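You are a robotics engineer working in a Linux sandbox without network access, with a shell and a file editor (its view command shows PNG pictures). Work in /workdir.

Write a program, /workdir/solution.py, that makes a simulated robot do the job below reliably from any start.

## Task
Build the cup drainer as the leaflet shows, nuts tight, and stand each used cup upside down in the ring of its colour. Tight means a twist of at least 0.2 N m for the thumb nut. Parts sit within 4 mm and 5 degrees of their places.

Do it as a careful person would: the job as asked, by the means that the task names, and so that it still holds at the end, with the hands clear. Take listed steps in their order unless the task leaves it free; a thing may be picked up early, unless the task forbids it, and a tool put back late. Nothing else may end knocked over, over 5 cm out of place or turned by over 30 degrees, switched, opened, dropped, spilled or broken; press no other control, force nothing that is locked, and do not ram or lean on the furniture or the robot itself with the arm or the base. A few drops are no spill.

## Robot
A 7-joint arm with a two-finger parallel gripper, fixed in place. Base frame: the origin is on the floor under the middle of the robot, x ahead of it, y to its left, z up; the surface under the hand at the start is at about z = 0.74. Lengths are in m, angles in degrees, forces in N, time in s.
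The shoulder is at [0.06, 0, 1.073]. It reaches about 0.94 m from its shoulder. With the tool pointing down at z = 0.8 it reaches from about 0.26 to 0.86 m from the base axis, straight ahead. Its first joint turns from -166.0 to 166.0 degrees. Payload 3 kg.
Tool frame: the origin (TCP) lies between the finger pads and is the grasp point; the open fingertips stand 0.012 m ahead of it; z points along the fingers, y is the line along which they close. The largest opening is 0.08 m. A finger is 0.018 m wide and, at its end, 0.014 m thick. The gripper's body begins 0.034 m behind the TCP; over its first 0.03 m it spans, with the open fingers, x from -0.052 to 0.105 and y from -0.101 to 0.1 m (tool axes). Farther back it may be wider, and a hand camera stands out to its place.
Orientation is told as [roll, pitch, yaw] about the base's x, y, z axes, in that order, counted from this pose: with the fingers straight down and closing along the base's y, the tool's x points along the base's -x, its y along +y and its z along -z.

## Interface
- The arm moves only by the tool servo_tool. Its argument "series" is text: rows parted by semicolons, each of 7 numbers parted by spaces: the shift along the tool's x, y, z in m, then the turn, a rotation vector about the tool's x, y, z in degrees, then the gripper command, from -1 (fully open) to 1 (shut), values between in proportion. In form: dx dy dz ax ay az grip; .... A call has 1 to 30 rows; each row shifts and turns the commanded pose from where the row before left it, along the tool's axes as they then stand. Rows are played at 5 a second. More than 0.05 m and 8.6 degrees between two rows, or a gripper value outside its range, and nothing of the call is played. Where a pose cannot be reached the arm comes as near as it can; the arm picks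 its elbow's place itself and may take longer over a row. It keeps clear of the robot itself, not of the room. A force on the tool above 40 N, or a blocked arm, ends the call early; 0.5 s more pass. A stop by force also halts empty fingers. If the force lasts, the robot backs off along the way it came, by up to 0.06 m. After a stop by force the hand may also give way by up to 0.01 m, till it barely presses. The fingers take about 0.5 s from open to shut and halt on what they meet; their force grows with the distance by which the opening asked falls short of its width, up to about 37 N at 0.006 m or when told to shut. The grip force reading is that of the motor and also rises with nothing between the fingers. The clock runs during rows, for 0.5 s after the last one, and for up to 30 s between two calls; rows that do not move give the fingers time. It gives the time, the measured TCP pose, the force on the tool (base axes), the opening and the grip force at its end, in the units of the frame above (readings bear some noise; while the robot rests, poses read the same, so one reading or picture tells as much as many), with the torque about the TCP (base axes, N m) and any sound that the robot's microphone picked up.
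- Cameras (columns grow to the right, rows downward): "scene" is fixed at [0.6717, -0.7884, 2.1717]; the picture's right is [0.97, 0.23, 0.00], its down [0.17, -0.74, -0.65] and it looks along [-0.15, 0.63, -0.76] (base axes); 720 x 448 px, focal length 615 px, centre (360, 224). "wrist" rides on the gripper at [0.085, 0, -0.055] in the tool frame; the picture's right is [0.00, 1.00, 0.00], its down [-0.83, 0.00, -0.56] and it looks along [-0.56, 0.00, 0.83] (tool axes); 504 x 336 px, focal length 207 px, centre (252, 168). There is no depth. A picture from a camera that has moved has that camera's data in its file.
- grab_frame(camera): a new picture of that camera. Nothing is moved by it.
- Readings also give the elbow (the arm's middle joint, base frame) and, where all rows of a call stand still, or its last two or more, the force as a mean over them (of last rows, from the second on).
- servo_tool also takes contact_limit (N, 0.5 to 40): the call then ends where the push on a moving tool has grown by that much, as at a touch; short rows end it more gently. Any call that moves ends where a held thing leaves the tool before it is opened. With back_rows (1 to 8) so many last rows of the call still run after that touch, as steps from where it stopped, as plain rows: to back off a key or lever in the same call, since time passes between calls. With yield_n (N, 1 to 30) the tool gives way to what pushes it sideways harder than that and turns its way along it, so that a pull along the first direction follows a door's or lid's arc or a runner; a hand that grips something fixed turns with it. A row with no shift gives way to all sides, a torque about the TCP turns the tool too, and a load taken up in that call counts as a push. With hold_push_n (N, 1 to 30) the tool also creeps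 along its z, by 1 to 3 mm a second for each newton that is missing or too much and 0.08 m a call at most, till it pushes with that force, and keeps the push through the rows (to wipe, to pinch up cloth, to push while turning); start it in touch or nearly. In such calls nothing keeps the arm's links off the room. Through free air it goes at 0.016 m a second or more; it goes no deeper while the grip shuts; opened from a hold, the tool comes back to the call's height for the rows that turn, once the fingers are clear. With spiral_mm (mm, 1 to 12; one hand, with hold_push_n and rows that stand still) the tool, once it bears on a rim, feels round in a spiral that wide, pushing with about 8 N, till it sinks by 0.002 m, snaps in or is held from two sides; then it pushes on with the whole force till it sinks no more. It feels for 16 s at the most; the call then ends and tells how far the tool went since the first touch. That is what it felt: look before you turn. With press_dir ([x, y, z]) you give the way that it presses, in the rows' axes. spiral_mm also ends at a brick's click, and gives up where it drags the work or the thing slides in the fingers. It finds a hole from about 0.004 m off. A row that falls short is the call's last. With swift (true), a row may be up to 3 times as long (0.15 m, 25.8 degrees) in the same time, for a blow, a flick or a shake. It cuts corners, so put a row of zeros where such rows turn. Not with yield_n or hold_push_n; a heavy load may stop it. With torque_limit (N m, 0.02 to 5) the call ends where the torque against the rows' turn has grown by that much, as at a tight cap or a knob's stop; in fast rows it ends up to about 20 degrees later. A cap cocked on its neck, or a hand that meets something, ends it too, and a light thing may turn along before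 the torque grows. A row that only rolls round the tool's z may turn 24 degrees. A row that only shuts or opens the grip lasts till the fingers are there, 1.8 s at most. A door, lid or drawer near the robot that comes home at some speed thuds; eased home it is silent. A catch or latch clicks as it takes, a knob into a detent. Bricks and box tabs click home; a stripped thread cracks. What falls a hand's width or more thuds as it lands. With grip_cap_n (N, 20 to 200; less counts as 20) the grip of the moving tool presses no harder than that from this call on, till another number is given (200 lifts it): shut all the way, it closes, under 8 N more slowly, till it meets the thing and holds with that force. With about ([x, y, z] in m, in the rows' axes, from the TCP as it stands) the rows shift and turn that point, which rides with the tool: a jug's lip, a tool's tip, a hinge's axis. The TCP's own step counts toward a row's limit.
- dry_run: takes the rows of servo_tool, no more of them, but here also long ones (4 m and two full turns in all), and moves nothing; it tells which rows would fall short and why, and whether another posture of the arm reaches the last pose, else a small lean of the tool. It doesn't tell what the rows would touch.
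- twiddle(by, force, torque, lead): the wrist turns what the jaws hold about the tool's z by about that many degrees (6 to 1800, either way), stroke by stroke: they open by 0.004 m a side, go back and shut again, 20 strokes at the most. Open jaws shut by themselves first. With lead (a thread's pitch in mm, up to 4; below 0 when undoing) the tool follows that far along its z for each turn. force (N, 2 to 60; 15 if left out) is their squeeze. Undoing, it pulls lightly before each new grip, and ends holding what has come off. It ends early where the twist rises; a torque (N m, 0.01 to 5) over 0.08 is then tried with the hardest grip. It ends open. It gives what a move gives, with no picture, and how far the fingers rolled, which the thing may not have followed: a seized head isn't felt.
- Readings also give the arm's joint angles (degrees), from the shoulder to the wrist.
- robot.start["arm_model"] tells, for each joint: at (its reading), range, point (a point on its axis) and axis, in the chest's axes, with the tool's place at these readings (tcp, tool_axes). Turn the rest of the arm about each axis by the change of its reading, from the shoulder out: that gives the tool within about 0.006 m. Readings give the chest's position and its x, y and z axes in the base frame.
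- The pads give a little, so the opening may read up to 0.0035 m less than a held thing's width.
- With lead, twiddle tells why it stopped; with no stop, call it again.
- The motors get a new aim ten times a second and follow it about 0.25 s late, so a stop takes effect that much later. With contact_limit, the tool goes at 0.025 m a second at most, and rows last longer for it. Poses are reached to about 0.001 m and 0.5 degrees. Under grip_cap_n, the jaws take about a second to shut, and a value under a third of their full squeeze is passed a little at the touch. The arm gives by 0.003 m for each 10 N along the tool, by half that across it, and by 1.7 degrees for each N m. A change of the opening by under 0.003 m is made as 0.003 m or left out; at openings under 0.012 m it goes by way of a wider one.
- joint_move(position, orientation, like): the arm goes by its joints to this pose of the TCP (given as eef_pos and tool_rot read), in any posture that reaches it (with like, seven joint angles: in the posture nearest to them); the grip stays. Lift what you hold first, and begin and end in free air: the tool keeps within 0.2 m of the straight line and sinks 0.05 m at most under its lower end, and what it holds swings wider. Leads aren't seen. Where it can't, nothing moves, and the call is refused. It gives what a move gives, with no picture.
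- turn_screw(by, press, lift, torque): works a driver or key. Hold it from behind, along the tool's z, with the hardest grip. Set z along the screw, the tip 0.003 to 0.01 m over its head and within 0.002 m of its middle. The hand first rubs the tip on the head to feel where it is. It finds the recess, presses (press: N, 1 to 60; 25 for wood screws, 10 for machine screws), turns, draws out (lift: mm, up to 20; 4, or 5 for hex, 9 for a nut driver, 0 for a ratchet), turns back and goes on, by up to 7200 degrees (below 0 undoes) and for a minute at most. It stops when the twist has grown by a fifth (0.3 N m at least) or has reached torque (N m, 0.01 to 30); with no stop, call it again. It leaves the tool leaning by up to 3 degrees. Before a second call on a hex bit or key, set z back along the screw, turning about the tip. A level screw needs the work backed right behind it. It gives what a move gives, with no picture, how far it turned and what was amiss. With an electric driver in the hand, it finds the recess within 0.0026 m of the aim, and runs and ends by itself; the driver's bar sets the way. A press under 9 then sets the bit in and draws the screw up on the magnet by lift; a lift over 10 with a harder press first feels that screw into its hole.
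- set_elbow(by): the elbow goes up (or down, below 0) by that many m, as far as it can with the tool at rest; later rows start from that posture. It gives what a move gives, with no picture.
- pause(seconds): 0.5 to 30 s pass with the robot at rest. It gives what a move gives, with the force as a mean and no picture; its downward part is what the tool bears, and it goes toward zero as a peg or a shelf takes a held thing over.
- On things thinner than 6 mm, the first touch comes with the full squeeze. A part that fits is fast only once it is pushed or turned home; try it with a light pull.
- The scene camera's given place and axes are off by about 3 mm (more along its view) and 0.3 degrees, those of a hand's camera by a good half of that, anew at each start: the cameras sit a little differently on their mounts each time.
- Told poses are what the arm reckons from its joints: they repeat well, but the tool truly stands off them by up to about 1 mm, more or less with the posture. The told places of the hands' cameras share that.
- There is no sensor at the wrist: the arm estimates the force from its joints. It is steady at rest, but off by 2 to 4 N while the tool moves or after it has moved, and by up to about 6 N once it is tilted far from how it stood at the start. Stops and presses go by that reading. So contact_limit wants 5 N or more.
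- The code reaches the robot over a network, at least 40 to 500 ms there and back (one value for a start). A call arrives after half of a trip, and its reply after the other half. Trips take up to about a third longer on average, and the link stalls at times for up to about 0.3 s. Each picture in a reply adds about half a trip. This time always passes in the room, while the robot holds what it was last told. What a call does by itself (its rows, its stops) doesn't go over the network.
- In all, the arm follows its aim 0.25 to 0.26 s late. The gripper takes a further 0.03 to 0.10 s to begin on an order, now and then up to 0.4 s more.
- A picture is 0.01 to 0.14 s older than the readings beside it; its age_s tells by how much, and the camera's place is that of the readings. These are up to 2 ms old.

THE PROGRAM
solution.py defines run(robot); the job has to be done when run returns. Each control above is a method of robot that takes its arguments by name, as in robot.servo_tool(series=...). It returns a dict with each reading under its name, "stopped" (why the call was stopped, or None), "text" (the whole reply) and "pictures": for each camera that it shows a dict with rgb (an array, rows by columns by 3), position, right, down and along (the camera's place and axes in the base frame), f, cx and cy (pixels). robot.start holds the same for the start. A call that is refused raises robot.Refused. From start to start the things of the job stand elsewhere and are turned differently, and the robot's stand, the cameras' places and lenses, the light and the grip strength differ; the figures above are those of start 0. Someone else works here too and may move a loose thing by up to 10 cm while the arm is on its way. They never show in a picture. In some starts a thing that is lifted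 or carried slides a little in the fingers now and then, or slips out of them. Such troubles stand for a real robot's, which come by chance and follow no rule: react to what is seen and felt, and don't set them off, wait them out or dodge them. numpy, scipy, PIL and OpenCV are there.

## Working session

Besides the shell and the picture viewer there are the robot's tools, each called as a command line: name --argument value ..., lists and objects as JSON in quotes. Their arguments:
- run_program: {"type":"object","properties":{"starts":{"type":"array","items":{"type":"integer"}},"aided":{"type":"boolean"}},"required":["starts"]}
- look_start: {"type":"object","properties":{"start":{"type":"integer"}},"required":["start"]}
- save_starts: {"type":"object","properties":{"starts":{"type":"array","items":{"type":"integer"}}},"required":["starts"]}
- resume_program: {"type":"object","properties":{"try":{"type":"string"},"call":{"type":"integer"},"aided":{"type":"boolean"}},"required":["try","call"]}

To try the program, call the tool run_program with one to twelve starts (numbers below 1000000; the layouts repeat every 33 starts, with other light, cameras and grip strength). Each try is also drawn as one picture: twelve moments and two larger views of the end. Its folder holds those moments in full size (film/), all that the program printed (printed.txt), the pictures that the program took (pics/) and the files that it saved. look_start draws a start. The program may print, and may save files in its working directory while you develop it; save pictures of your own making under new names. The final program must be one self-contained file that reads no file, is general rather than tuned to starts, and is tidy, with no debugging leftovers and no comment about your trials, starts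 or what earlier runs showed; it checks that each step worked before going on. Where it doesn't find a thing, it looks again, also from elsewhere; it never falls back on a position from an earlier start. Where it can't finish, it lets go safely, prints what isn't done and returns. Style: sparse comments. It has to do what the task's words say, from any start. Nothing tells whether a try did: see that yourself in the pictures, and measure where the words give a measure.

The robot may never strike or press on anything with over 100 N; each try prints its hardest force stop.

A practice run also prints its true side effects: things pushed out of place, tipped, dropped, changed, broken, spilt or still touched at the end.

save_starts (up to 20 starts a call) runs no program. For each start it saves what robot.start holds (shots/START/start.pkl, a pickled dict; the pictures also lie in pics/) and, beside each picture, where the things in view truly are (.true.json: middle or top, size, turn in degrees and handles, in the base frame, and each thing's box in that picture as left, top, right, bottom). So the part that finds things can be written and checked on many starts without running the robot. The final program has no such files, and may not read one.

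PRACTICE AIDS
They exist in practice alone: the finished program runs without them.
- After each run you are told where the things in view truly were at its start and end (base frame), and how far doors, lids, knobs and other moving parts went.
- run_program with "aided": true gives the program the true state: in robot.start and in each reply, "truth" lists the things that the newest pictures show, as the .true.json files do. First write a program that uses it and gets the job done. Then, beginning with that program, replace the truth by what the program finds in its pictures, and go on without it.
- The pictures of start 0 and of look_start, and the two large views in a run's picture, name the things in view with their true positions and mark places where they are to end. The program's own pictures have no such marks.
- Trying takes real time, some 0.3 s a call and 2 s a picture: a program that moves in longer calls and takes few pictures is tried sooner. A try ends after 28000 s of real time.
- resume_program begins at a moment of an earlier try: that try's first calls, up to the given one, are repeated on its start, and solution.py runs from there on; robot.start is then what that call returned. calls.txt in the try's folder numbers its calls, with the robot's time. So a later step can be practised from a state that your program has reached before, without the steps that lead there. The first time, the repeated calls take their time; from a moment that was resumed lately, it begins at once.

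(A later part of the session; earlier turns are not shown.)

```bash
cd /workdir; wc -l src/*; cat src/f_plan.py
```

```text
  175 src/a2_things.py
   59 src/a_head.py
  145 src/b_arm.py
   99 src/c_view.py
  305 src/d_find.py
  190 src/e_world.py
  331 src/f_plan.py
  534 src/g_job.py
 1838 total


# ---------------------------------------------------------------- planning

BACK_OFF, HOVER = 0.055, 0.04
STATIONS = [(back, 0) for back in np.linspace(0, BACK_OFF, 4)] + [(BACK_OFF, HOVER)]
RESTAGING = 4.0
COLUMN = Solid(np.array([0.06, 0, 0.7]), np.eye(3), np.array([0.13, 0.13, 0.5]), 0.0)
MAST = Solid(np.array([-0.17, 0.17, 1.2]), np.eye(3), np.array([0.03, 0.03, 0.5]), 0.0)
FINGER = np.array([*((x, y, 0.009, 0.003) for x in (-0.006, 0.006) for y in (0.003, 0.011)),
                   (-0.003, 0.007, 0.001, 0.007), (0.003, 0.007, 0.001, 0.007),
                   (0, 0.01, -0.01, 0.01), (0, 0.012, -0.022, 0.0115), (0, 0.014, -0.032, 0.012)])
PALM = np.vstack([balls_at(patch([-0.011, 0, 0.011], np.linspace(-0.091, 0.091, 11), -0.044), 0.013),
                  balls_at(patch([0], np.linspace(-0.077, 0.077, 7), -0.066), 0.03),
                  balls_at(patch([0], np.linspace(-0.07, 0.07, 5), -0.092), 0.038),
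                  [(-0.041, 0, z, 0.019) for z in (-0.056, -0.08)],
                  [(0.092, 0, -0.066, 0.027), (0.07, 0, -0.085, 0.02), (0.045, 0, -0.1, 0.02)],
                  [(0, 0, z, 0.056) for z in (-0.13, -0.17, -0.21, -0.25)]])

# Rows of the offset along the wrist's axis, the share of the way to the elbow, and the radius.
FOREARM = np.array([(0, 0, 0.056), (0.045, 0, 0.052), (0.08, 0, 0.05), (0.08, 0.2, 0.048), (0.05, 0.4, 0.06),
                    (0, 0.45, 0.06), (0, 0.7, 0.075), (0, 1, 0.085)])


def hand_balls(width):
    finger = FINGER + [0, width / 2, 0, 0]
    return np.vstack([finger, finger * [1, -1, 1, 1], PALM])


def posed(balls, p, R):
    points = p[..., None, :] + balls[..., :3] @ np.swapaxes(R, -1, -2)
    return np.concatenate([points, np.broadcast_to(balls[..., 3:], (*points.shape[:-1], 1))], -1)


def headroom(balls):
    return (balls[..., 2] - balls[..., 3]).min(-1) - TABLE


def tool_pose(thing, hold, near):
    """The tool pose, nearest to the given axes, at which the held thing has this pose."""
    R = thing.axes @ hold.axes.T if thing.kind is HOPPER else alignment(near @ hold.axis, thing.axis) @ near
    return thing.centre - R @ hold.centre, R


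@dataclass
class Holds:
    """Poses of a thing in the tool's axes, with the opening that lets it go and a cost for each."""
    poses: Thing
    openings: np.ndarray
    costs: np.ndarray


def width_of(hold):
    """A round thing's diameter between the pads."""
    return 2 * hold.kind.radius(-dot(hold.centre, hold.axis))


def opening_for(hold):
    kind = hold.kind
    if kind is HOPPER:
        return 0.034 + 0 * hold.centre[..., 0]
    return np.minimum(0.08, 2 * kind.radius(0.012 - dot(hold.centre, hold.axis)) + 0.016)


@cache
def holds_of(kind):
    """The jaws close on the web between two of the hopper's rings, or across a round thing's axis."""
    if kind is HOPPER:
        side, yaw, lean = grid([-0.041, 0.041], [-90, 90], np.arange(-24, 25, 8))
        axes = tool(0, lean).transpose(0, 2, 1) @ turn(UP, yaw)
        poses = Thing(kind, -side[:, None] * axes[..., 0] - 0.001 * axes[..., 2], axes)
        return Holds(poses, opening_for(poses), np.abs(lean) / 12)
    rows, shorts = [], [0, 0.005, 0.009] + [0.012] * (kind is NUT)
    for lean in [*range(-180, 180, 10)] + [-155] * (kind is NUT):
        axes, upright = tool(0, lean).T, np.cos(np.radians(lean))
        ends = [0] if -0.3 < upright < (0.55 if kind in CUPS else 0.3) else [np.sign(upright)]
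        for end in [-1, 0, 1] if kind is SPACER and abs(upright) < 0.55 else ends:
            along = end * max(0, kind.height / 2 - 0.015) * axes[:, 2]
            clear = [short for short in shorts if gaps(PALM, Thing(kind, short * UP - along, axes).solids()).min() > 0]
            rows += [(short * UP - along, axes, (short / 0.007) ** 2 + 3 * (kind in CUPS and short > 0.005))
                     for short in (clear if kind.foot < 0.02 else clear[:1])]
    centres, axes, costs = map(np.array, zip(*rows))
    poses = Thing(kind, centres, axes)
    return Holds(poses, opening_for(poses), costs)


@dataclass
class Goal:
    """Where a thing is let go, in the axes of another; rise is the height at which it clears rod or ring."""
    pose: Thing
    on: str = "base"
    rise: float = 0.0
    drop: float = 0.0

    def over(self, bearer):
        return self.pose.carried_by(bearer.centre, bearer.axes)


def standing(kind, x, z, axis=UP):
    return Thing(kind, np.array([x, 0, z]), axes_about(axis))


RODS = (-ROD_X, ROD_X)
STEPS = [
    {"beaker": Goal(standing(BEAKER, 0, BEAKER.height / 2), rise=0.006)},
    {name: Goal(standing(SPACER, x, 0.085), rise=0.0855, drop=0.0475) for name, x in zip(("first spacer", "second spacer"), RODS)},
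    {"hopper": Goal(standing(HOPPER, 0, PLATE_ON_SPACERS - BASE_TOP), rise=0.058)},
    {name: Goal(standing(NUT, x, 0.0165), "hopper", rise=0.009) for name, x in zip(("first nut", "second nut"), RODS)},
    {kind.name: Goal(standing(kind, RING_X[kind.colour], kind.height / 2, -UP), "hopper", rise=0.008) for kind in CUPS},
]


def finished(base):
    """The poses of the parts in the finished drainer."""
    things = {"base": base}
    for step in STEPS:
        things.update({name: goal.over(things[goal.on]).shifted(-goal.drop * UP) for name, goal in step.items()})
    return {name: things[name] for name in PARTS}


@dataclass
class Access:
    """For each place and each hold, the best tool pose and posture, and their cost."""
    cost: np.ndarray
    p: np.ndarray
    R: np.ndarray
    q: np.ndarray

    def __getitem__(self, index):
        return Access(self.cost[index], self.p[index], self.R[index], self.q[index])


class Planner:
    """Chooses holds, resting places and paths that keep hand and arm clear of everything."""

    def __init__(self, chain, world):
        self.chain, self.world = chain, world
        self.variety = 0.0
        self.vacated = []
        self.random = np.random.default_rng(0)

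    def arm_balls(self, q):
        _, _, points, axes = self.chain.forward(q)
        elbow, wrist, (aside, share, radius) = points[:, 3:4], points[:, 4:5], FOREARM.T[..., None]
        return balls_at(wrist + aside * axes[:, 5:6] + share * (elbow - wrist), radius)

    def room(self, q, balls, solids):
        """The least distance of the arm, and of the balls that ride on the tool, from anything."""
        riding = posed(balls, *self.chain.forward(q)[:2])
        everything = np.concatenate([riding, self.arm_balls(q)], 1)
        return np.min([gaps(everything, solids + [MAST]).min(1), headroom(everything), gaps(riding, [COLUMN]).min(1)], 0)

    def access(self, places, holds, solids, rise=0.0):
        """The empty hand comes and goes along its fingers; the laden one goes straight up and down."""
        shape = len(places.centre), len(holds.costs)
        measured = shape[1] == 1
        spins = [0] if places.kind is HOPPER else np.arange(0, 360, 10 if shape[0] == 1 else 20)
        place, hold, spin = grid(range(shape[0]), range(shape[1]), spins)
        R = places.axes[place] @ turn(UP, spin) @ holds.poses.axes[hold].transpose(0, 2, 1)
        p = places.centre[place] - np.einsum("nij,nj->ni", R, holds.poses.centre[hold])
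        tilt, roll = angle(R[..., 2], -UP), np.abs(angle(R[..., 1], UP) - 90)
        keep = np.flatnonzero((tilt < (76 if measured else 71)) & (roll < (32 if shape[0] == 1 else 5)))
        hands, gap = np.array([hand_balls(width) for width in holds.openings]), np.ones(len(p))
        for back, up in STATIONS + [(0, up) for up in np.arange(0.025, rise + 0.04, 0.025)]:
            balls = posed(hands[hold[keep]], p[keep] - back * R[keep, :, 2] + up * UP, R[keep])
            gap[keep] = np.minimum(gap[keep], gaps(balls, solids + [COLUMN], 0.025).min(1))
            keep = keep[(gap[keep] > 0.001) & (headroom(balls) > (-0.002 if measured else 0.0019))]
        cost = np.full(len(p), np.inf)
        q = np.zeros((len(p), 7))
        if len(keep):
            q[keep], reached = self.chain.solve(p[keep], R[keep])
            strain = self.chain.strain(q[keep])
            for offset in (HOVER * UP - BACK_OFF * R[keep, :, 2], (rise + 0.04) * UP):
                raised, also = self.chain.solve(p[keep] + offset, R[keep], q[keep])
                reached, strain = reached & also, np.maximum(strain, self.chain.strain(raised))
            arm = self.arm_balls(q[keep])
            arm_gap = np.minimum(gaps(arm, solids).min(1), headroom(arm))
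            total = strain + (tilt[keep] / (12 if rise else 40)) ** 2 + (tilt[keep] / 55) ** 8 + (roll[keep] / 15) ** 2
            total += 5 * np.exp(-gap[keep] / 0.005) + 5 * np.exp(-np.maximum(arm_gap, 0) / 0.01)
            total += self.variety * self.random.random(len(keep)) ** 0.3
            if rise and places.kind in CUPS:
                # The hold is least sure along the tool's x, and a cup stands best when it is off along the plate's axes.
                total += 3 * np.sin(np.radians(2 * spin[keep])) ** 2
            cost[keep] = np.where(reached & (arm_gap > 0.002), total, np.inf)
        best = cost.reshape(*shape, -1).argmin(2) + len(spins) * np.arange(shape[0] * shape[1]).reshape(shape)
        return Access(cost, p, R, q)[best]

    def tight_access(self, thing, solids):
        """Breeds holds on a round thing, skewed ones too, and postures with a swung elbow, for the most room to get at it.
        Returns that room, the hold and the access."""
        kind, chain, random = thing.kind, self.chain, self.random
        spans = np.array([180, 180, {SPACER: 25, NUT: 8}.get(kind, 4), max(0, kind.height / 2 - 0.013), 0.003, 0.005])
        genes = random.uniform(-1, 1, (20000, 6))
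        seeds = random.uniform(-1, 1, (len(genes), 7)) * [0, 0, 70, 0, 60, 0, 0]
        for generation, spread in enumerate(np.geomspace(0.2, 0.02, 12)):
            spin, lean, skew, along, aside, short = (genes * spans).T
            axes = tool(0, lean).transpose(0, 2, 1) @ turn(X, skew)
            holds = Thing(kind, np.stack([aside, 0 * aside, short + 0.005], 1) - along[:, None] * axes[..., 2], axes)
            R = thing.axes @ turn(UP, spin) @ axes.transpose(0, 2, 1)
            p = thing.centre - np.einsum("nij,nj->ni", R, holds.centre)
            hand = posed(hand_balls(opening_for(holds).max()), p, R)
            room = np.minimum(gaps(hand[:, -len(PALM):], thing.solids()).min(1) + 0.005, 4 * headroom(hand))
            keep = np.argsort(-room)[:3000]
            for back, up in STATIONS + [(0, 0.03)]:
                moved = hand[keep] + np.c_[up * UP - back * R[keep, :, 2], 0 * keep][:, None]
                room[keep] = np.minimum(room[keep], gaps(moved, solids + [COLUMN], 0.012).min(1))
            keep = keep[np.argsort(-room[keep])[:1200]]
            seed = seeds[keep] + (0 if generation else chain.first_guess(p[keep], R[keep]))
            q = chain.solve(p[keep], R[keep], np.clip(seed, chain.low, chain.high))[0]
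            at, reached_axes = chain.forward(q)[:2]
            arm = self.arm_balls(q)
            room = np.min([room[keep], gaps(arm, solids).min(1), headroom(arm)], 0)
            room -= 2 * np.maximum(0, norm(at - p[keep]) + 0.2 * norm(reached_axes - R[keep]).max(1) - 0.0005)
            order = np.argsort(0.001 * (chain.strain(q) + norm(genes[keep, 2:] + [0, 0, 0, 1]) ** 2 / 2) - room)
            best = keep[order[0]]
            result = room[order[0]], holds[best], Access(0.0, p[best], R[best], q[order[0]])
            parents, change = np.repeat(order[:100], 12), spread * (np.arange(1200) % 12 > 0)[:, None]
            genes = genes[keep[parents]] + change * [0.4, 0.4, 3, 3, 3, 3] * random.normal(size=(1200, 6))
            genes[:, 2:] = np.clip(genes[:, 2:], -1, 1)
            seeds = q[parents] + change * [0, 0, 200, 0, 0, 0, 0] * random.normal(size=(1200, 7))
        return result

    def effort(self, thing, solids, rise=0.0):
        """The cost of the best hold on a thing in this pose."""
        holds = holds_of(thing.kind)
        return min(99, (self.access(thing[None], holds, solids, rise).cost + holds.costs).min())

    def resting_places(self, thing, solids, shunned):
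        """Stable poses in roomy spots, near the thing, well within the table and away from the shunned points, and their costs."""
        world, kind = self.world, thing.kind
        spots = world.base.point(patch(np.arange(-0.3, 0.63, 0.02), np.arange(-0.2, 0.3, 0.02), TABLE - BASE_TOP))
        room = np.minimum(gaps(balls_at(spots + 0.02 * UP, 0), solids, 0.1), world.inside(spots) + 0.01)
        on_mailer = (norm(spots[:, None] - world.mailer) < 0.03).any(1)
        costs = 20 * (0.1 - room) + 1.2 * on_mailer + (np.abs(norm(spots[:, :2]) - 0.6) / 0.2) ** 4
        costs += 3 * norm((spots - thing.centre)[:, :2]) + 6 * world.exposure(spots)
        costs += sum(8 * (norm((spots - point)[:, :2]) < 0.13) for point in shunned)
        if kind is HOPPER:
            axes = turn(UP, np.arange(0, 360, 15.0))
        else:
            # A nut that lay collar up can only be brought nearly on edge, and settles by itself.
            axes = stances([kind.lying_rise] + [-0.26] * (kind is NUT))
        heights = PLATE_ON_TABLE - TABLE + 0 * axes[:, 2, 2] if kind is HOPPER else kind.depth(axes[:, 2, 2])
        rows = []
        for _ in range(16 + int(12 * self.variety)):
            spot = np.argmin(costs)
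            for turned, height in zip(axes, heights):
                balls = Thing(kind, spots[spot] + height * UP, turned).balls()
                margin = world.inside(balls[:, :3]).min()
                rolling = (abs(turned[2, 2]) < 0.9) * (100 * max(0, 0.06 - margin) + 3 * (kind is SPACER))
                if gaps(balls, solids).min() > 0.015 and margin > 0.035:
                    rows.append((spots[spot] + height * UP, turned, costs[spot] + rolling))
            costs[norm(spots - spots[spot]) < 0.07] = 1e3
        if not rows:
            raise Trouble("there is no room on the table")
        centres, axes, costs = map(np.array, zip(*rows))
        return Thing(kind, centres, axes), costs

    def destination(self, name, goal, holds, before, regrip=False):
        """The best of the holds, given their costs so far, and where to go with it: to the goal,
        or to a resting place from which another hold leads on. With no goal, any new resting place does."""
        solids, usual = self.world.solids(name), holds_of(PARTS[name])

        def cost_at_goal(some):
            return self.access(goal.over(self.world.things[goal.on])[None], some, solids, goal.rise).cost[0]

        direct = before + (cost_at_goal(holds) if goal and not regrip else np.inf)
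        if direct.min() < before.min() + RESTAGING + 1:
            return np.argmin(direct), goal
        later = solids + [solid for other, thing in finished(self.world.base).items() if other != name for solid in thing.solids()]
        thing = self.world.things[name]
        shunned = [] if goal else [thing.centre] + [point for other, point in self.vacated if other == name]
        places, place_costs = self.resting_places(thing, later, shunned)
        there = self.access(places, usual, later).cost
        onward = place_costs + RESTAGING + (there + usual.costs).min(1)
        if goal:
            final, onward = cost_at_goal(usual), np.full(len(place_costs), np.inf)
            for _ in range(3):
                by_hold = np.minimum(final, (there + onward[:, None]).min(0))
                onward = place_costs + RESTAGING + (there + usual.costs + by_hold).min(1)
        staged = before + (there if holds is usual else self.access(places, holds, solids).cost) + onward[:, None]
        if min(direct.min(), staged.min()) == np.inf:
            raise Trouble(f"there is no way to put the {name} down")
        if direct.min() <= staged.min():
            return np.argmin(direct), goal
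        place, hold = np.unravel_index(np.argmin(staged), staged.shape)
        return hold, Goal(places[place].seen_from(self.world.base.centre, self.world.base.axes))

    def ways_out(self, p, R, q, balls, solids, must=False):
        """Straight lines from a pose into free air, the roomiest at least if one must: their costs, ends and postures."""
        up, out = grid([0.03, 0.06, 0.1, 0.15, 0.21, 0.28], [0, -0.6, 0.6])
        ends = p + np.vstack([0 * UP, up[:, None] * (UP + out[:, None] * unit(p * [1, 1, 0])), -np.outer([0.06, 0.12], R[:, 2])])
        postures, reached = self.chain.solve(ends, np.tile(R, (len(ends), 1, 1)), np.tile(q, (len(ends), 1)))
        room = np.array([self.room(np.linspace(postures[0], end, 16), balls, solids) for end in postures])
        good = reached & (room[:, -1] > 0.02)
        good &= room.min(1) > min(room[0, 0], 0.008, room[good].min(1).max(initial=-1) if must else 1) - 0.002
        return [(1.5 * norm(end - p) - 0.5 * (end - p)[2], end, posture) for end, posture in zip(ends[good], postures[good])]

    def path(self, start, end, balls, solids, laden):
        """The end of a line out from the start, the postures to swing through, and the start of a line in."""
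        outs, ins = self.ways_out(*start, balls, solids, must=True), self.ways_out(*end, balls, solids)
        options = [(a[0] + b[0] + bend / 60, a, b, bend) for a in outs for b in ins for bend in (0, 8, 16, 28)]
        best = np.inf, None
        for cost, (_, out, first), (_, into, last), bend in sorted(options, key=lambda option: option[0]):
            if cost > best[0]:
                break
            n = int(np.radians(np.abs(last - first)) @ [0.7, 0.7, 0.4, 0.5, 0.25, 0.25, 0.15] / 0.025) + 6
            share = np.linspace(0, 1, n)[:, None]
            postures = first + share * (last - first) - bend * (1 - np.abs(2 * share - 1)) * np.eye(7)[1]
            if self.room(postures, balls, solids).min() > 0.018:
                if laden:
                    cost += 3 * max(0, 0.03 - self.world.inside(self.chain.forward(postures)[0]).min())
                best = min(best, (cost, (out, postures, into, bend)), key=lambda option: option[0])
        if best[1] is None:
            raise Trouble("there is no free path")
        return best[1]

    def viewpoint(self, point, yaw, distance, balls, solids):
        """A tool pose and posture from which the hand camera sees the point, if possible looking along the yaw."""
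        turned, tilt, farther = grid([0, -15, 15, -30, 30, -60, 60, -90, 90, 135, -135, 180], [-20, -5, 10, 25], [0, 0.05, 0.1])
        R = tool(yaw + turned, tilt)
        eyes = point - (distance + farther)[:, None] * (R @ CAMERA_LOOK)
        p = eyes - R @ CAMERA_AT
        q, reached = self.chain.solve(p, R)
        cost = self.chain.strain(q) + np.abs(turned) / 30 + (tilt + 20) / 20 + 20 * farther
        cost += self.variety * self.random.random(len(cost))
        cost += [4 * hidden(point, eye, solids) for eye in eyes]
        cost[~reached | (self.room(q, balls, solids) < 0.025)] = np.inf
        best = np.argmin(cost)
        if cost[best] == np.inf:
            raise Trouble("there is no place to look from")
        return p[best], R[best], q[best]
```

```bash
cd /workdir; cat src/g_job.py
```

```text
# ---------------------------------------------------------------- the job

SURVEY = [(-0.15, 0), (0.0, -80), (0.1, 0), (0.15, 80), (0.38, 0)]
WIDE_SURVEY = SURVEY + [(0.6, 0), (0.3, 180), (-0.1, 180)]
ROUND_THE_MAST = np.array([(65, -50, 75, 110), (75, -70, 45, 85), (72, -70, -5, 88), (45, -50, -5, 105), (45, -20, 0, 125)])
NUDGES = np.vstack([0 * UP, circle(0 * UP, 0.0018, 4)])
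CUP_SQUEEZE = 7.0
NUT_TIGHT_AT = PLATE_ON_SPACERS + NUT.collar + NUT.height / 2


class Job:
    def __init__(self, robot):
        self.robot = robot
        self.arm = Arm(robot)
        self.world = World()
        self.planner = Planner(self.arm.chain, self.world)
        self.mount = np.zeros(6)
        self.views = {}
        self.held, self.hold, self.misses = None, None, 0
        self.placed = {}
        self.unexplored = []
        self.rechecked = set()
        self.spun = []

    # ---- moving

    def riding(self):
        hand = hand_balls(self.arm.width)
        return np.vstack([hand, self.hold.balls()]) if self.held else hand

    def obstacles(self):
        return self.world.solids(self.held) + self.unexplored

    def move(self, p, R=None):
        arm, R = self.arm, self.arm.aim_R if R is None else R
        stopped = arm.line(p, R)
        if not stopped and norm(arm.p - p) > 0.002:
            arm.aim, arm.aim_R = arm.p, arm.R
            stopped = arm.line(p, R)
        if stopped or norm(arm.p - p) > 0.005:
            raise Trouble(stopped or "the hand fell short of its aim")

    def travel(self, p, R, q):
        arm = self.arm
        out, postures, into, bend = self.planner.path((arm.aim, arm.aim_R, arm.q), (p, R, q), self.riding(),
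                                                      self.obstacles(), bool(self.held))
        if norm(out - arm.aim) > 0.001:
            self.move(out)
        legs = int(np.abs(postures[-1] - postures[0]).max() // 70) + 1
        cuts = np.linspace(0, len(postures) - 1, legs + (legs % 2 if bend else 0) + 1).round().astype(int)
        for first, last in zip(cuts, cuts[1:]):
            ps, Rs = arm.chain.forward(postures[first:last + 1])[:2]
            if last == cuts[-1]:
                ps[-1], Rs[-1] = into, R
            stopped = arm.swing(ps, Rs, postures[last])
            if stopped:
                raise Trouble(stopped)
        if norm(into - p) > 0.001 or norm(arm.p - p) > 0.002:
            self.move(p, R)

    def clear_mast(self):
        """An arm that is hooked behind the robot's mast is stood up and brought round it."""
        arm = self.arm
        if gaps(self.planner.arm_balls(arm.q[None]), [MAST]).min() > 0:
            return
        for posture in ROUND_THE_MAST:
            q = np.r_[posture, 0, 75, arm.q[6]]
            stopped = arm.swing(*arm.chain.forward(q[None])[:2], q)
            if stopped:
                raise Trouble(stopped)

    def back_off(self):
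        self.arm.line(self.arm.aim - BACK_OFF * self.arm.aim_R[:, 2])

    # ---- looking

    def look(self):
        arm = self.arm
        arm.wait(1)
        picture = self.robot.grab_frame(camera="wrist")["pictures"]["wrist"]
        if self.held:
            self.world.things[self.held] = self.hold.carried_by(arm.p, arm.R)
        return HandView(picture, self.mount, arm.p, arm.R, arm.width)

    def tour(self, stations, distance):
        """Pictures of the given points along the given bearings, as far as the arm gets there."""
        views = []
        for point, yaw in stations:
            try:
                self.travel(*self.planner.viewpoint(point, yaw, distance, self.riding(), self.obstacles()))
                views.append(self.look())
            except Trouble as trouble:
                print("No view:", trouble)
        if not views:
            raise Trouble("there is no place to look from")
        return views

    def look_round(self, point, yaws):
        ahead = bearing(self.world.base.axes[:, 1])
        return self.tour([(point, ahead + yaw) for yaw in yaws], 0.3)

    def overview(self, stations):
        base = self.world.base
        return self.tour([(base.point([x, -0.03, -0.02]), bearing(base.axes[:, 1]) + yaw) for x, yaw in stations], 0.4)

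    def survey(self):
        world, scene_mount = self.world, np.zeros(6)
        views = [View(self.robot.start["pictures"]["scene"], scene_mount)]
        self.unexplored = [Solid(0.85 * UP, np.eye(3), np.array([2, 2, 0.17]))]
        bearings = [0, 45, -45, 90, -90]
        while not world.find_base(views):
            if not bearings:
                raise Trouble("the drainer's base was not found")
            yaw = bearings.pop(0)
            views += self.tour([(0.6 * heading(yaw) + TABLE * UP, yaw)], 0.45)
        base = world.base
        self.unexplored = [Solid(base.point([0, y, 0]), base.axes, np.array([2, 0.5, top])) for y, top in ((0, 0.15), (0.68, 0.26))]
        views += self.overview(SURVEY)
        world.find_base(views, (self.mount, scene_mount))
        world.find_surroundings(views)
        missing = [name for name in PARTS if not self.find(name, views)]
        if missing:
            views += self.overview(WIDE_SURVEY[len(SURVEY):])
            for name in missing:
                self.find(name, views)
        self.unexplored = []

    def find(self, name, views, near=None, least=FOUND):
        found = self.world.find(name, views, near, least)
        if found:
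            self.views[name] = views
        return found

    def search(self, name):
        """Looks for a thing about its last place, then all over the table."""
        self.arm.jaws(0.08)
        if name in self.world.things:
            last = self.world.things[name].centre
            near = last * [1, 1, 0] + (self.world.floor(name, last) + 0.03) * UP
            views = self.look_round(near, (0, -70, 70))
            for other in self.loose():
                if other != name and self.moved(other, views):
                    self.find(other, views, self.world.things[other].centre)
            if self.find(name, views, near):
                return
        views = self.overview(WIDE_SURVEY)
        if not any(self.find(name, views, least=least) for least in (FOUND, GLIMPSED)):
            self.world.things.pop(name, None)
            raise Trouble(f"the {name} was not found")

    def moved(self, name, views):
        world = self.world
        fit, shown = world.evidence(name, views, slack=0.003)
        return shown > (0.15 if name == "hopper" else 0.35) and fit < 0.35 and agreement(world.things[name], views, world.solids(name)) < 0.3

    def watch(self, name):
        """Looks closely at the thing to be taken; if it or a neighbour has moved, finds it again."""
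        world, view = self.world, self.look()
        moved = {other: world.things[other].centre for other in self.loose() if other not in self.rechecked
                 and norm(world.things[other].centre - self.arm.p) < 0.28 and self.moved(other, [view])}
        if moved:
            self.back_off()
            for other, last in moved.items():
                self.search(other)
                if norm(world.things[other].centre - last) < 0.006:
                    self.rechecked.add(other)
            raise Trouble(f"not where it was: {', '.join(moved)}")
        views = self.views[name][-5:] + [view]
        thing, alone = world.fit(name, views), world.refit(name, [view])
        better = world.merit(name, [view], alone) > max(SEEN, world.merit(name, [view], thing) + 0.2)
        if better and norm(alone.centre - thing.centre) > 0.003:
            views, thing = [view], alone
        self.views[name], world.things[name] = views, thing
        if thing.kind is NUT:
            world.things[name] = world.with_collar(name, views)

    def watch_hold(self, closely=False):
        """Measures how the held thing sits in the fingers."""
        world, arm, view = self.world, self.arm, self.look()
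        self.check_grip()
        cup = self.hold.kind in CUPS
        thing = world.fit_in_hand(self.held, view.narrowed(arm.width / width_of(self.hold)) if cup else view, arm.p, arm.R)
        if cup and closely:
            thing = world.with_side_tilt(self.held, view.narrowed((arm.width - 0.0015) / width_of(self.hold)), thing, arm.p, arm.R)
        world.things[self.held], self.hold = thing, thing.seen_from(arm.p, arm.R)
        return view

    # ---- taking

    def check_grip(self):
        """If the fingers have lost their thing, finds it again."""
        arm, name, kind = self.arm, self.held, self.hold.kind
        low, high = (0.012, 0.028) if kind is HOPPER else (2 * kind.foot - 0.006, 2 * (kind.top + kind.lip) + 0.003)
        if low < arm.width < high and arm.squeeze > 1.5:
            return
        self.held = None
        arm.jaws(opening_for(self.hold))
        self.back_off()
        self.search(name)
        raise Trouble(f"the {name} is not in the fingers")

    def grasp_pose(self, name, hold, R):
        p, R = tool_pose(self.world.things[name], hold, R)
        return p + max(0, 0.002 - headroom(posed(hand_balls(self.arm.width), p, R))) * UP, R

    def approach(self, name, hold, access):
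        """Brings the open fingers round the thing."""
        arm = self.arm
        arm.jaws(opening_for(hold))
        self.travel(access.p - BACK_OFF * access.R[:, 2] + HOVER * UP, access.R, access.q)
        self.watch(name)
        p, R = self.grasp_pose(name, hold, access.R)
        if norm(p - access.p) > 0.006 or angle(R[:, 2], access.R[:, 2]) > 6:
            raise Trouble(f"the {name} lies differently")
        self.move(p - BACK_OFF * R[:, 2], R)
        arm.line(p, contact_limit=8)
        if norm(arm.p - p) > 0.004:
            self.back_off()
            self.search(name)
            raise Trouble(f"the fingers met something on the way to the {name}")
        self.watch(name)
        p, R = self.grasp_pose(name, hold, R)
        if norm(p - arm.aim) > 0.008 or angle(R[:, 2], arm.aim_R[:, 2]) > 10:
            self.back_off()
            raise Trouble(f"the {name} lies differently")
        if norm(p - arm.aim) > 0.0015:
            arm.line(p, R, contact_limit=8)

    def grip_gently(self, hold):
        """Dents a cup by a few millimetres in one slow stroke: less is unsteady, and more would crack it."""
        arm = self.arm
        dent = np.interp(-dot(hold.centre, hold.axis), [0, 0.02, 0.027, 0.029], [0.003, 0.0046, 0.0046, 0.003])
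        for more in (0, 0.0016):
            arm.jaws(opening_for(hold), grip_cap_n=20)
            arm.jaws(width_of(hold) - dent - more)
            arm.wait()
            if arm.squeeze > CUP_SQUEEZE:
                return

    def take(self, name, hold, access, lift):
        arm = self.arm
        self.approach(name, hold, access)
        seen = self.world.things[name].seen_from(arm.p, arm.R)
        if hold.kind in CUPS:
            self.grip_gently(seen)
        else:
            arm.shut()
        self.hold = seen.shifted((hold.centre - seen.centre) * Y).carried_by(0, alignment(seen.axis, seen.axis * [1, 0, 1]))
        self.held, self.misses = name, 0
        self.rechecked.clear()
        self.check_grip()
        self.move(arm.aim + lift * UP)

    def fetch(self, name, goal):
        """Takes a thing in a hold that leads to its goal or, with no goal, to a resting place."""
        world, kind = self.world, PARTS[name]
        thing, holds = world.things[name], holds_of(kind)
        ends = [thing, thing.flipped()] if kind is SPACER else [thing]
        takes = [self.planner.access(end[None], holds, world.solids(name))[0] for end in ends]
        costs = np.array([take.cost for take in takes])
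        if costs.min() == np.inf:
            return self.fetch_from_tight_spot(name)
        hold = self.planner.destination(name, goal, holds, costs.min(0) + holds.costs)[0]
        end = np.argmin(costs[:, hold])
        world.things[name] = ends[end]
        rods = world.base.point(patch(RODS, [0], 0))
        on_rod = kind in (SPACER, HOPPER) and norm((thing.balls()[:, None, :3] - rods)[..., :2]).min() < 0.022
        lowest = thing.centre[2] - (0.042 if kind is HOPPER else kind.depth(thing.axis[2]))
        self.take(name, holds.poses[hold], takes[end][hold], max(0.03, (ROD_TOP + 0.015 - lowest) * on_rod))
        if goal is None:
            self.planner.vacated.append((name, thing.centre))

    def fetch_from_tight_spot(self, name):
        """Takes a thing that no usual hold gets at, or first a part that is in the way."""
        world, planner = self.world, self.planner
        for ignored in [] if name == "hopper" else [[], self.movable(name)]:
            room, hold, access = planner.tight_access(world.things[name], world.solids(name, *ignored))
            if room > 0.003:
                hands = [posed(hand_balls(opening_for(hold)), access.p - back * access.R[:, 2] + up * UP, access.R) for back, up in STATIONS]
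                swept = np.vstack([*hands, *planner.arm_balls(access.q[None])])
                in_the_way = [other for other in ignored if gaps(swept, world.things[other].solids()).min() < room]
                return self.fetch(in_the_way[0], None) if in_the_way else self.take(name, hold, access, 0.03)
        self.search(name)
        raise Trouble(f"the {name} is out of the hand's reach")

    def movable(self, name):
        cleared = [other for other, _ in self.planner.vacated]
        return [other for other in self.loose() if other != name and cleared.count(other) < 3 and self.effort(other) < 99]

    def loose(self):
        return [name for name in PARTS if name in self.world.things and name not in self.placed]

    def effort(self, name, *without):
        if name not in self.world.things:
            return 99
        return self.planner.effort(self.world.things[name], self.world.solids(name, *without))

    def blocker(self, name, goal):
        """A loose part that has to go before this one can be taken and put, if there is one."""
        world, others = self.world, [other for other in self.loose() if other != name]

        def cost(*without):
            if goal is None:
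                return self.effort(name, *without)
            place = goal.over(world.things[goal.on])
            seat = place.shifted(-goal.drop * UP).balls()
            taken = any(gaps(seat, world.things[other].solids()).min() < 0.001 for other in others if other not in without)
            return self.effort(name, *without) + self.planner.effort(place, world.solids(name, *without), goal.rise) + 99 * taken

        if cost() < cost(*others) + RESTAGING:
            return None
        centre = world.things[name].centre
        return min(self.movable(name), key=lambda other: cost(other) + 20 * norm(world.things[other].centre - centre), default=None)

    def shut_in(self, step):
        """A loose part that would be hard to take once this step is done, if there is one."""
        world, loose = self.world, self.loose()
        built = [solid for name in step for solid in finished(world.base)[name].solids()]
        for name in loose:
            later = self.planner.effort(world.things[name], world.solids(*loose) + built)
            if name not in step and later > min(90, self.effort(name, *loose) + 2):
                return name
        return None

    # ---- putting

    def single_hold(self):
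        hold = self.hold
        across = unit(np.cross(Y, hold.axis))
        poses = (hold if hold.kind is HOPPER else replace(hold, axes=np.array([across, np.cross(hold.axis, across), hold.axis]).T))[None]
        return Holds(poses, opening_for(poses), np.zeros(1))

    def deliver(self, goal):
        """Puts the held thing at its goal or, where this hold can't do that, down on the way."""
        self.watch_hold()
        self.misses += 1
        if self.misses > 6:
            return self.set_down()
        self.put(self.planner.destination(self.held, goal if self.misses < 6 else None, self.single_hold(), np.zeros(1), self.misses > 3)[1])

    def put(self, goal):
        arm, world, name = self.arm, self.world, self.held
        access = self.planner.access(goal.over(world.things[goal.on])[None], self.single_hold(), world.solids(name), goal.rise)[0, 0]
        if access.cost == np.inf:
            raise Trouble(f"the {name} cannot be put there in this hold")
        self.travel(access.p + (goal.rise + 0.02) * UP, access.R, access.q)
        for nudge in NUDGES:
            view = self.watch_hold(closely=goal.rise > 0)
            place = goal.over(world.sighted(goal.on, view) if goal.rise else world.base)
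            p, R = tool_pose(place, self.hold, access.R)
            if norm(p - access.p) > 0.012 or angle(R[:, 2], access.R[:, 2]) > 10:
                raise Trouble(f"the {name} has slid in the fingers")
            self.move(p + nudge + (goal.rise + 0.007) * UP, R)
            if self.lower(p + nudge, goal):
                return self.let_go(place.shifted(-goal.drop * UP))
            self.move(p + (goal.rise + 0.02) * UP)
        self.misses += 3
        raise Trouble(f"the {name} does not go into its place")

    def lower(self, p, goal):
        """Lowers the held thing till it bears; tells whether it got past the top of its rod or ring."""
        arm, kind = self.arm, self.hold.kind
        allowed = 0.5 * goal.rise if goal.drop else 0.004 if goal.rise else 0.008
        if kind in CUPS:
            arm.line(p - 0.002 * UP, step=0.002, contact_limit=5)
        else:
            arm.line(p - (0 if goal.drop else 0.005) * UP, contact_limit=6)
            if goal.rise and arm.p[2] - p[2] > allowed:
                arm.feel_down()
        self.check_grip()
        if kind in CUPS and goal.rise:
            self.watch_hold()
            return self.in_place(self.held, goal)
        return arm.p[2] - p[2] < allowed

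    def let_go(self, place):
        world, name = self.world, self.held
        self.held = None
        self.arm.jaws(opening_for(self.hold))
        self.arm.wait()
        world.things[name] = place
        self.back_off()
        self.move(self.arm.aim + HOVER * UP)
        self.views[name] = [self.look()]
        if not world.confirm(name, self.views[name], place):
            self.search(name)

    def set_down(self):
        """Lowers the held thing on to whatever is under it, and lets go."""
        arm = self.arm
        if not arm.line(arm.aim - headroom(posed(self.riding(), arm.aim, arm.aim_R)) * UP, step=0.004, contact_limit=6):
            arm.line(arm.aim - 0.004 * UP, step=0.002, contact_limit=5)
        self.let_go(self.hold.carried_by(arm.p, arm.R))

    # ---- the nuts

    def tighten(self, name, goal):
        """Spins the nut down, then turns it home in the hardest grip."""
        arm, world = self.arm, self.world
        if self.spun.count(name) == 3:
            raise Trouble(f"the {name} does not take the thread")
        seat = goal.over(world.things["hopper"]).centre * [1, 1, 0] + NUT_TIGHT_AT * UP
        R = tool(bearing(world.base.axes[:, 0]) + np.array([0, 180]))
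        q, reached = arm.chain.solve(np.tile(seat + 0.05 * UP, (2, 1)), R)
        best = np.argmin(np.abs(q[:, 6] + 90) + 1e3 * ~reached)
        R, q = R[best], q[best]
        arm.jaws(0.042)
        self.travel(seat + 0.05 * UP, R, q)
        self.spun.append(name)
        for _ in range(7):
            self.move(seat + 0.0145 * UP, R)
            stopped = arm.twiddle(by=720, lead=1.25, force=40, torque=0.3)
            arm.jaws(0.042)
            self.move(seat + 0.0145 * UP, turn(UP, (arm.q[6] - q[6]) / 2) @ arm.R)
            self.move(seat + 0.0145 * UP, R)
            tight = "torque" in (stopped or "") and self.turn_home(seat + 0.007 * UP, R)
            if tight:
                break
        self.move(seat + 0.05 * UP, R)
        self.views[name] = [self.look()]
        world.confirm(name, self.views[name], Thing(NUT, seat, np.eye(3)))
        if not tight:
            self.search(name)
            raise Trouble(f"the {name} has not come tight")

    def turn_home(self, p, R):
        arm = self.arm
        arm.line(p, turn(UP, 30) @ R, contact_limit=8)
        arm.shut()
        gripped = abs(arm.width - 2 * NUT.foot) < 0.004
        stopped = arm.line(arm.aim, turn(UP, -30) @ R, turn_step=2.5, torque_limit=0.35)
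        arm.jaws(0.042)
        return gripped and "torque" in (stopped or "")

    # ---- the steps

    def in_place(self, name, goal):
        thing, place = self.world.things[name], goal.over(self.world.things[goal.on])
        off = thing.centre - place.centre + goal.drop * UP
        if thing.kind is NUT:
            return norm(off[:2]) < 0.005 and -0.011 < off[2] < 0.006 and thing.tilt < 20
        skew = angle(thing.axes[:, 0], place.axes[:, 0]) if thing.kind is HOPPER else 0
        tilt = min(thing.tilt, 180 - thing.tilt) if thing.kind is SPACER else angle(thing.axis, place.axis)
        return norm(off[:2]) < 0.004 and abs(off[2]) < 0.004 and max(tilt, skew) < 4.5

    def advance(self, name, goal):
        """Does the next thing that brings a part to its goal or, with no goal, out of the way."""
        if self.held == name:
            self.deliver(goal)
            return goal is None
        if self.held:
            self.deliver(None)
        elif name not in self.world.things:
            self.search(name)
        elif goal and self.in_place(name, goal):
            if PARTS[name] is NUT:
                self.tighten(name, goal)
            self.placed[name] = goal
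            return True
        else:
            blocker = self.blocker(name, goal)
            self.fetch(*((blocker, None) if blocker else (name, goal)))
        return False

    def bring(self, name, goal):
        failures = 0
        for _ in range(30):
            self.planner.variety = 0.7 * max(0, failures - 1)
            try:
                if self.advance(name, goal):
                    return
            except Trouble as trouble:
                print("Retrying:", trouble)
                failures += 1 if name in self.world.things else 3
            if failures > 7 and not self.held:
                return

    def inspect(self):
        """Looks the drainer over; what is not in its place is to be done again."""
        world = self.world
        views = self.look_round(world.base.point([0, 0, 0.09]), (-50, 50))
        for name, goal in list(self.placed.items()):
            if world.evidence(name, views)[1] < 0.8:
                continue
            del self.placed[name]
            if not (world.confirm(name, views, world.things[name]) and self.in_place(name, goal)):
                self.search(name)
            if self.in_place(name, goal):
                self.placed[name] = goal

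    def do_step(self, step):
        """Places the step's parts, the easiest first."""
        for _ in range(4):
            name = self.shut_in(step)
            if name is None:
                break
            self.bring(name, None)
        waiting = [name for name in step if name not in self.placed]
        while waiting:
            name = min(waiting, key=self.effort)
            waiting.remove(name)
            self.bring(name, step[name])
        return all(name in self.placed for name in step)

    def build(self):
        self.clear_mast()
        self.survey()
        setbacks = 0
        while setbacks < 4:
            step = next((step for step in STEPS if not all(name in self.placed for name in step)), None)
            if step is None:
                return
            before = len(self.placed)
            try:
                done = self.do_step(step)
                self.inspect()
            except Trouble as trouble:
                print("Retrying:", trouble)
                done = False
            setbacks += not done or len(self.placed) <= before


def run(robot):
    job = Job(robot)
    try:
        job.build()
        if job.held:
            job.set_down()
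    except Trouble as trouble:
        print("Stopped:", trouble)
    undone = [name for step in STEPS for name in step if name not in job.placed]
    print("Not done: " + ", ".join(undone) if undone else "The drainer is built and the cups stand in their rings.")
```

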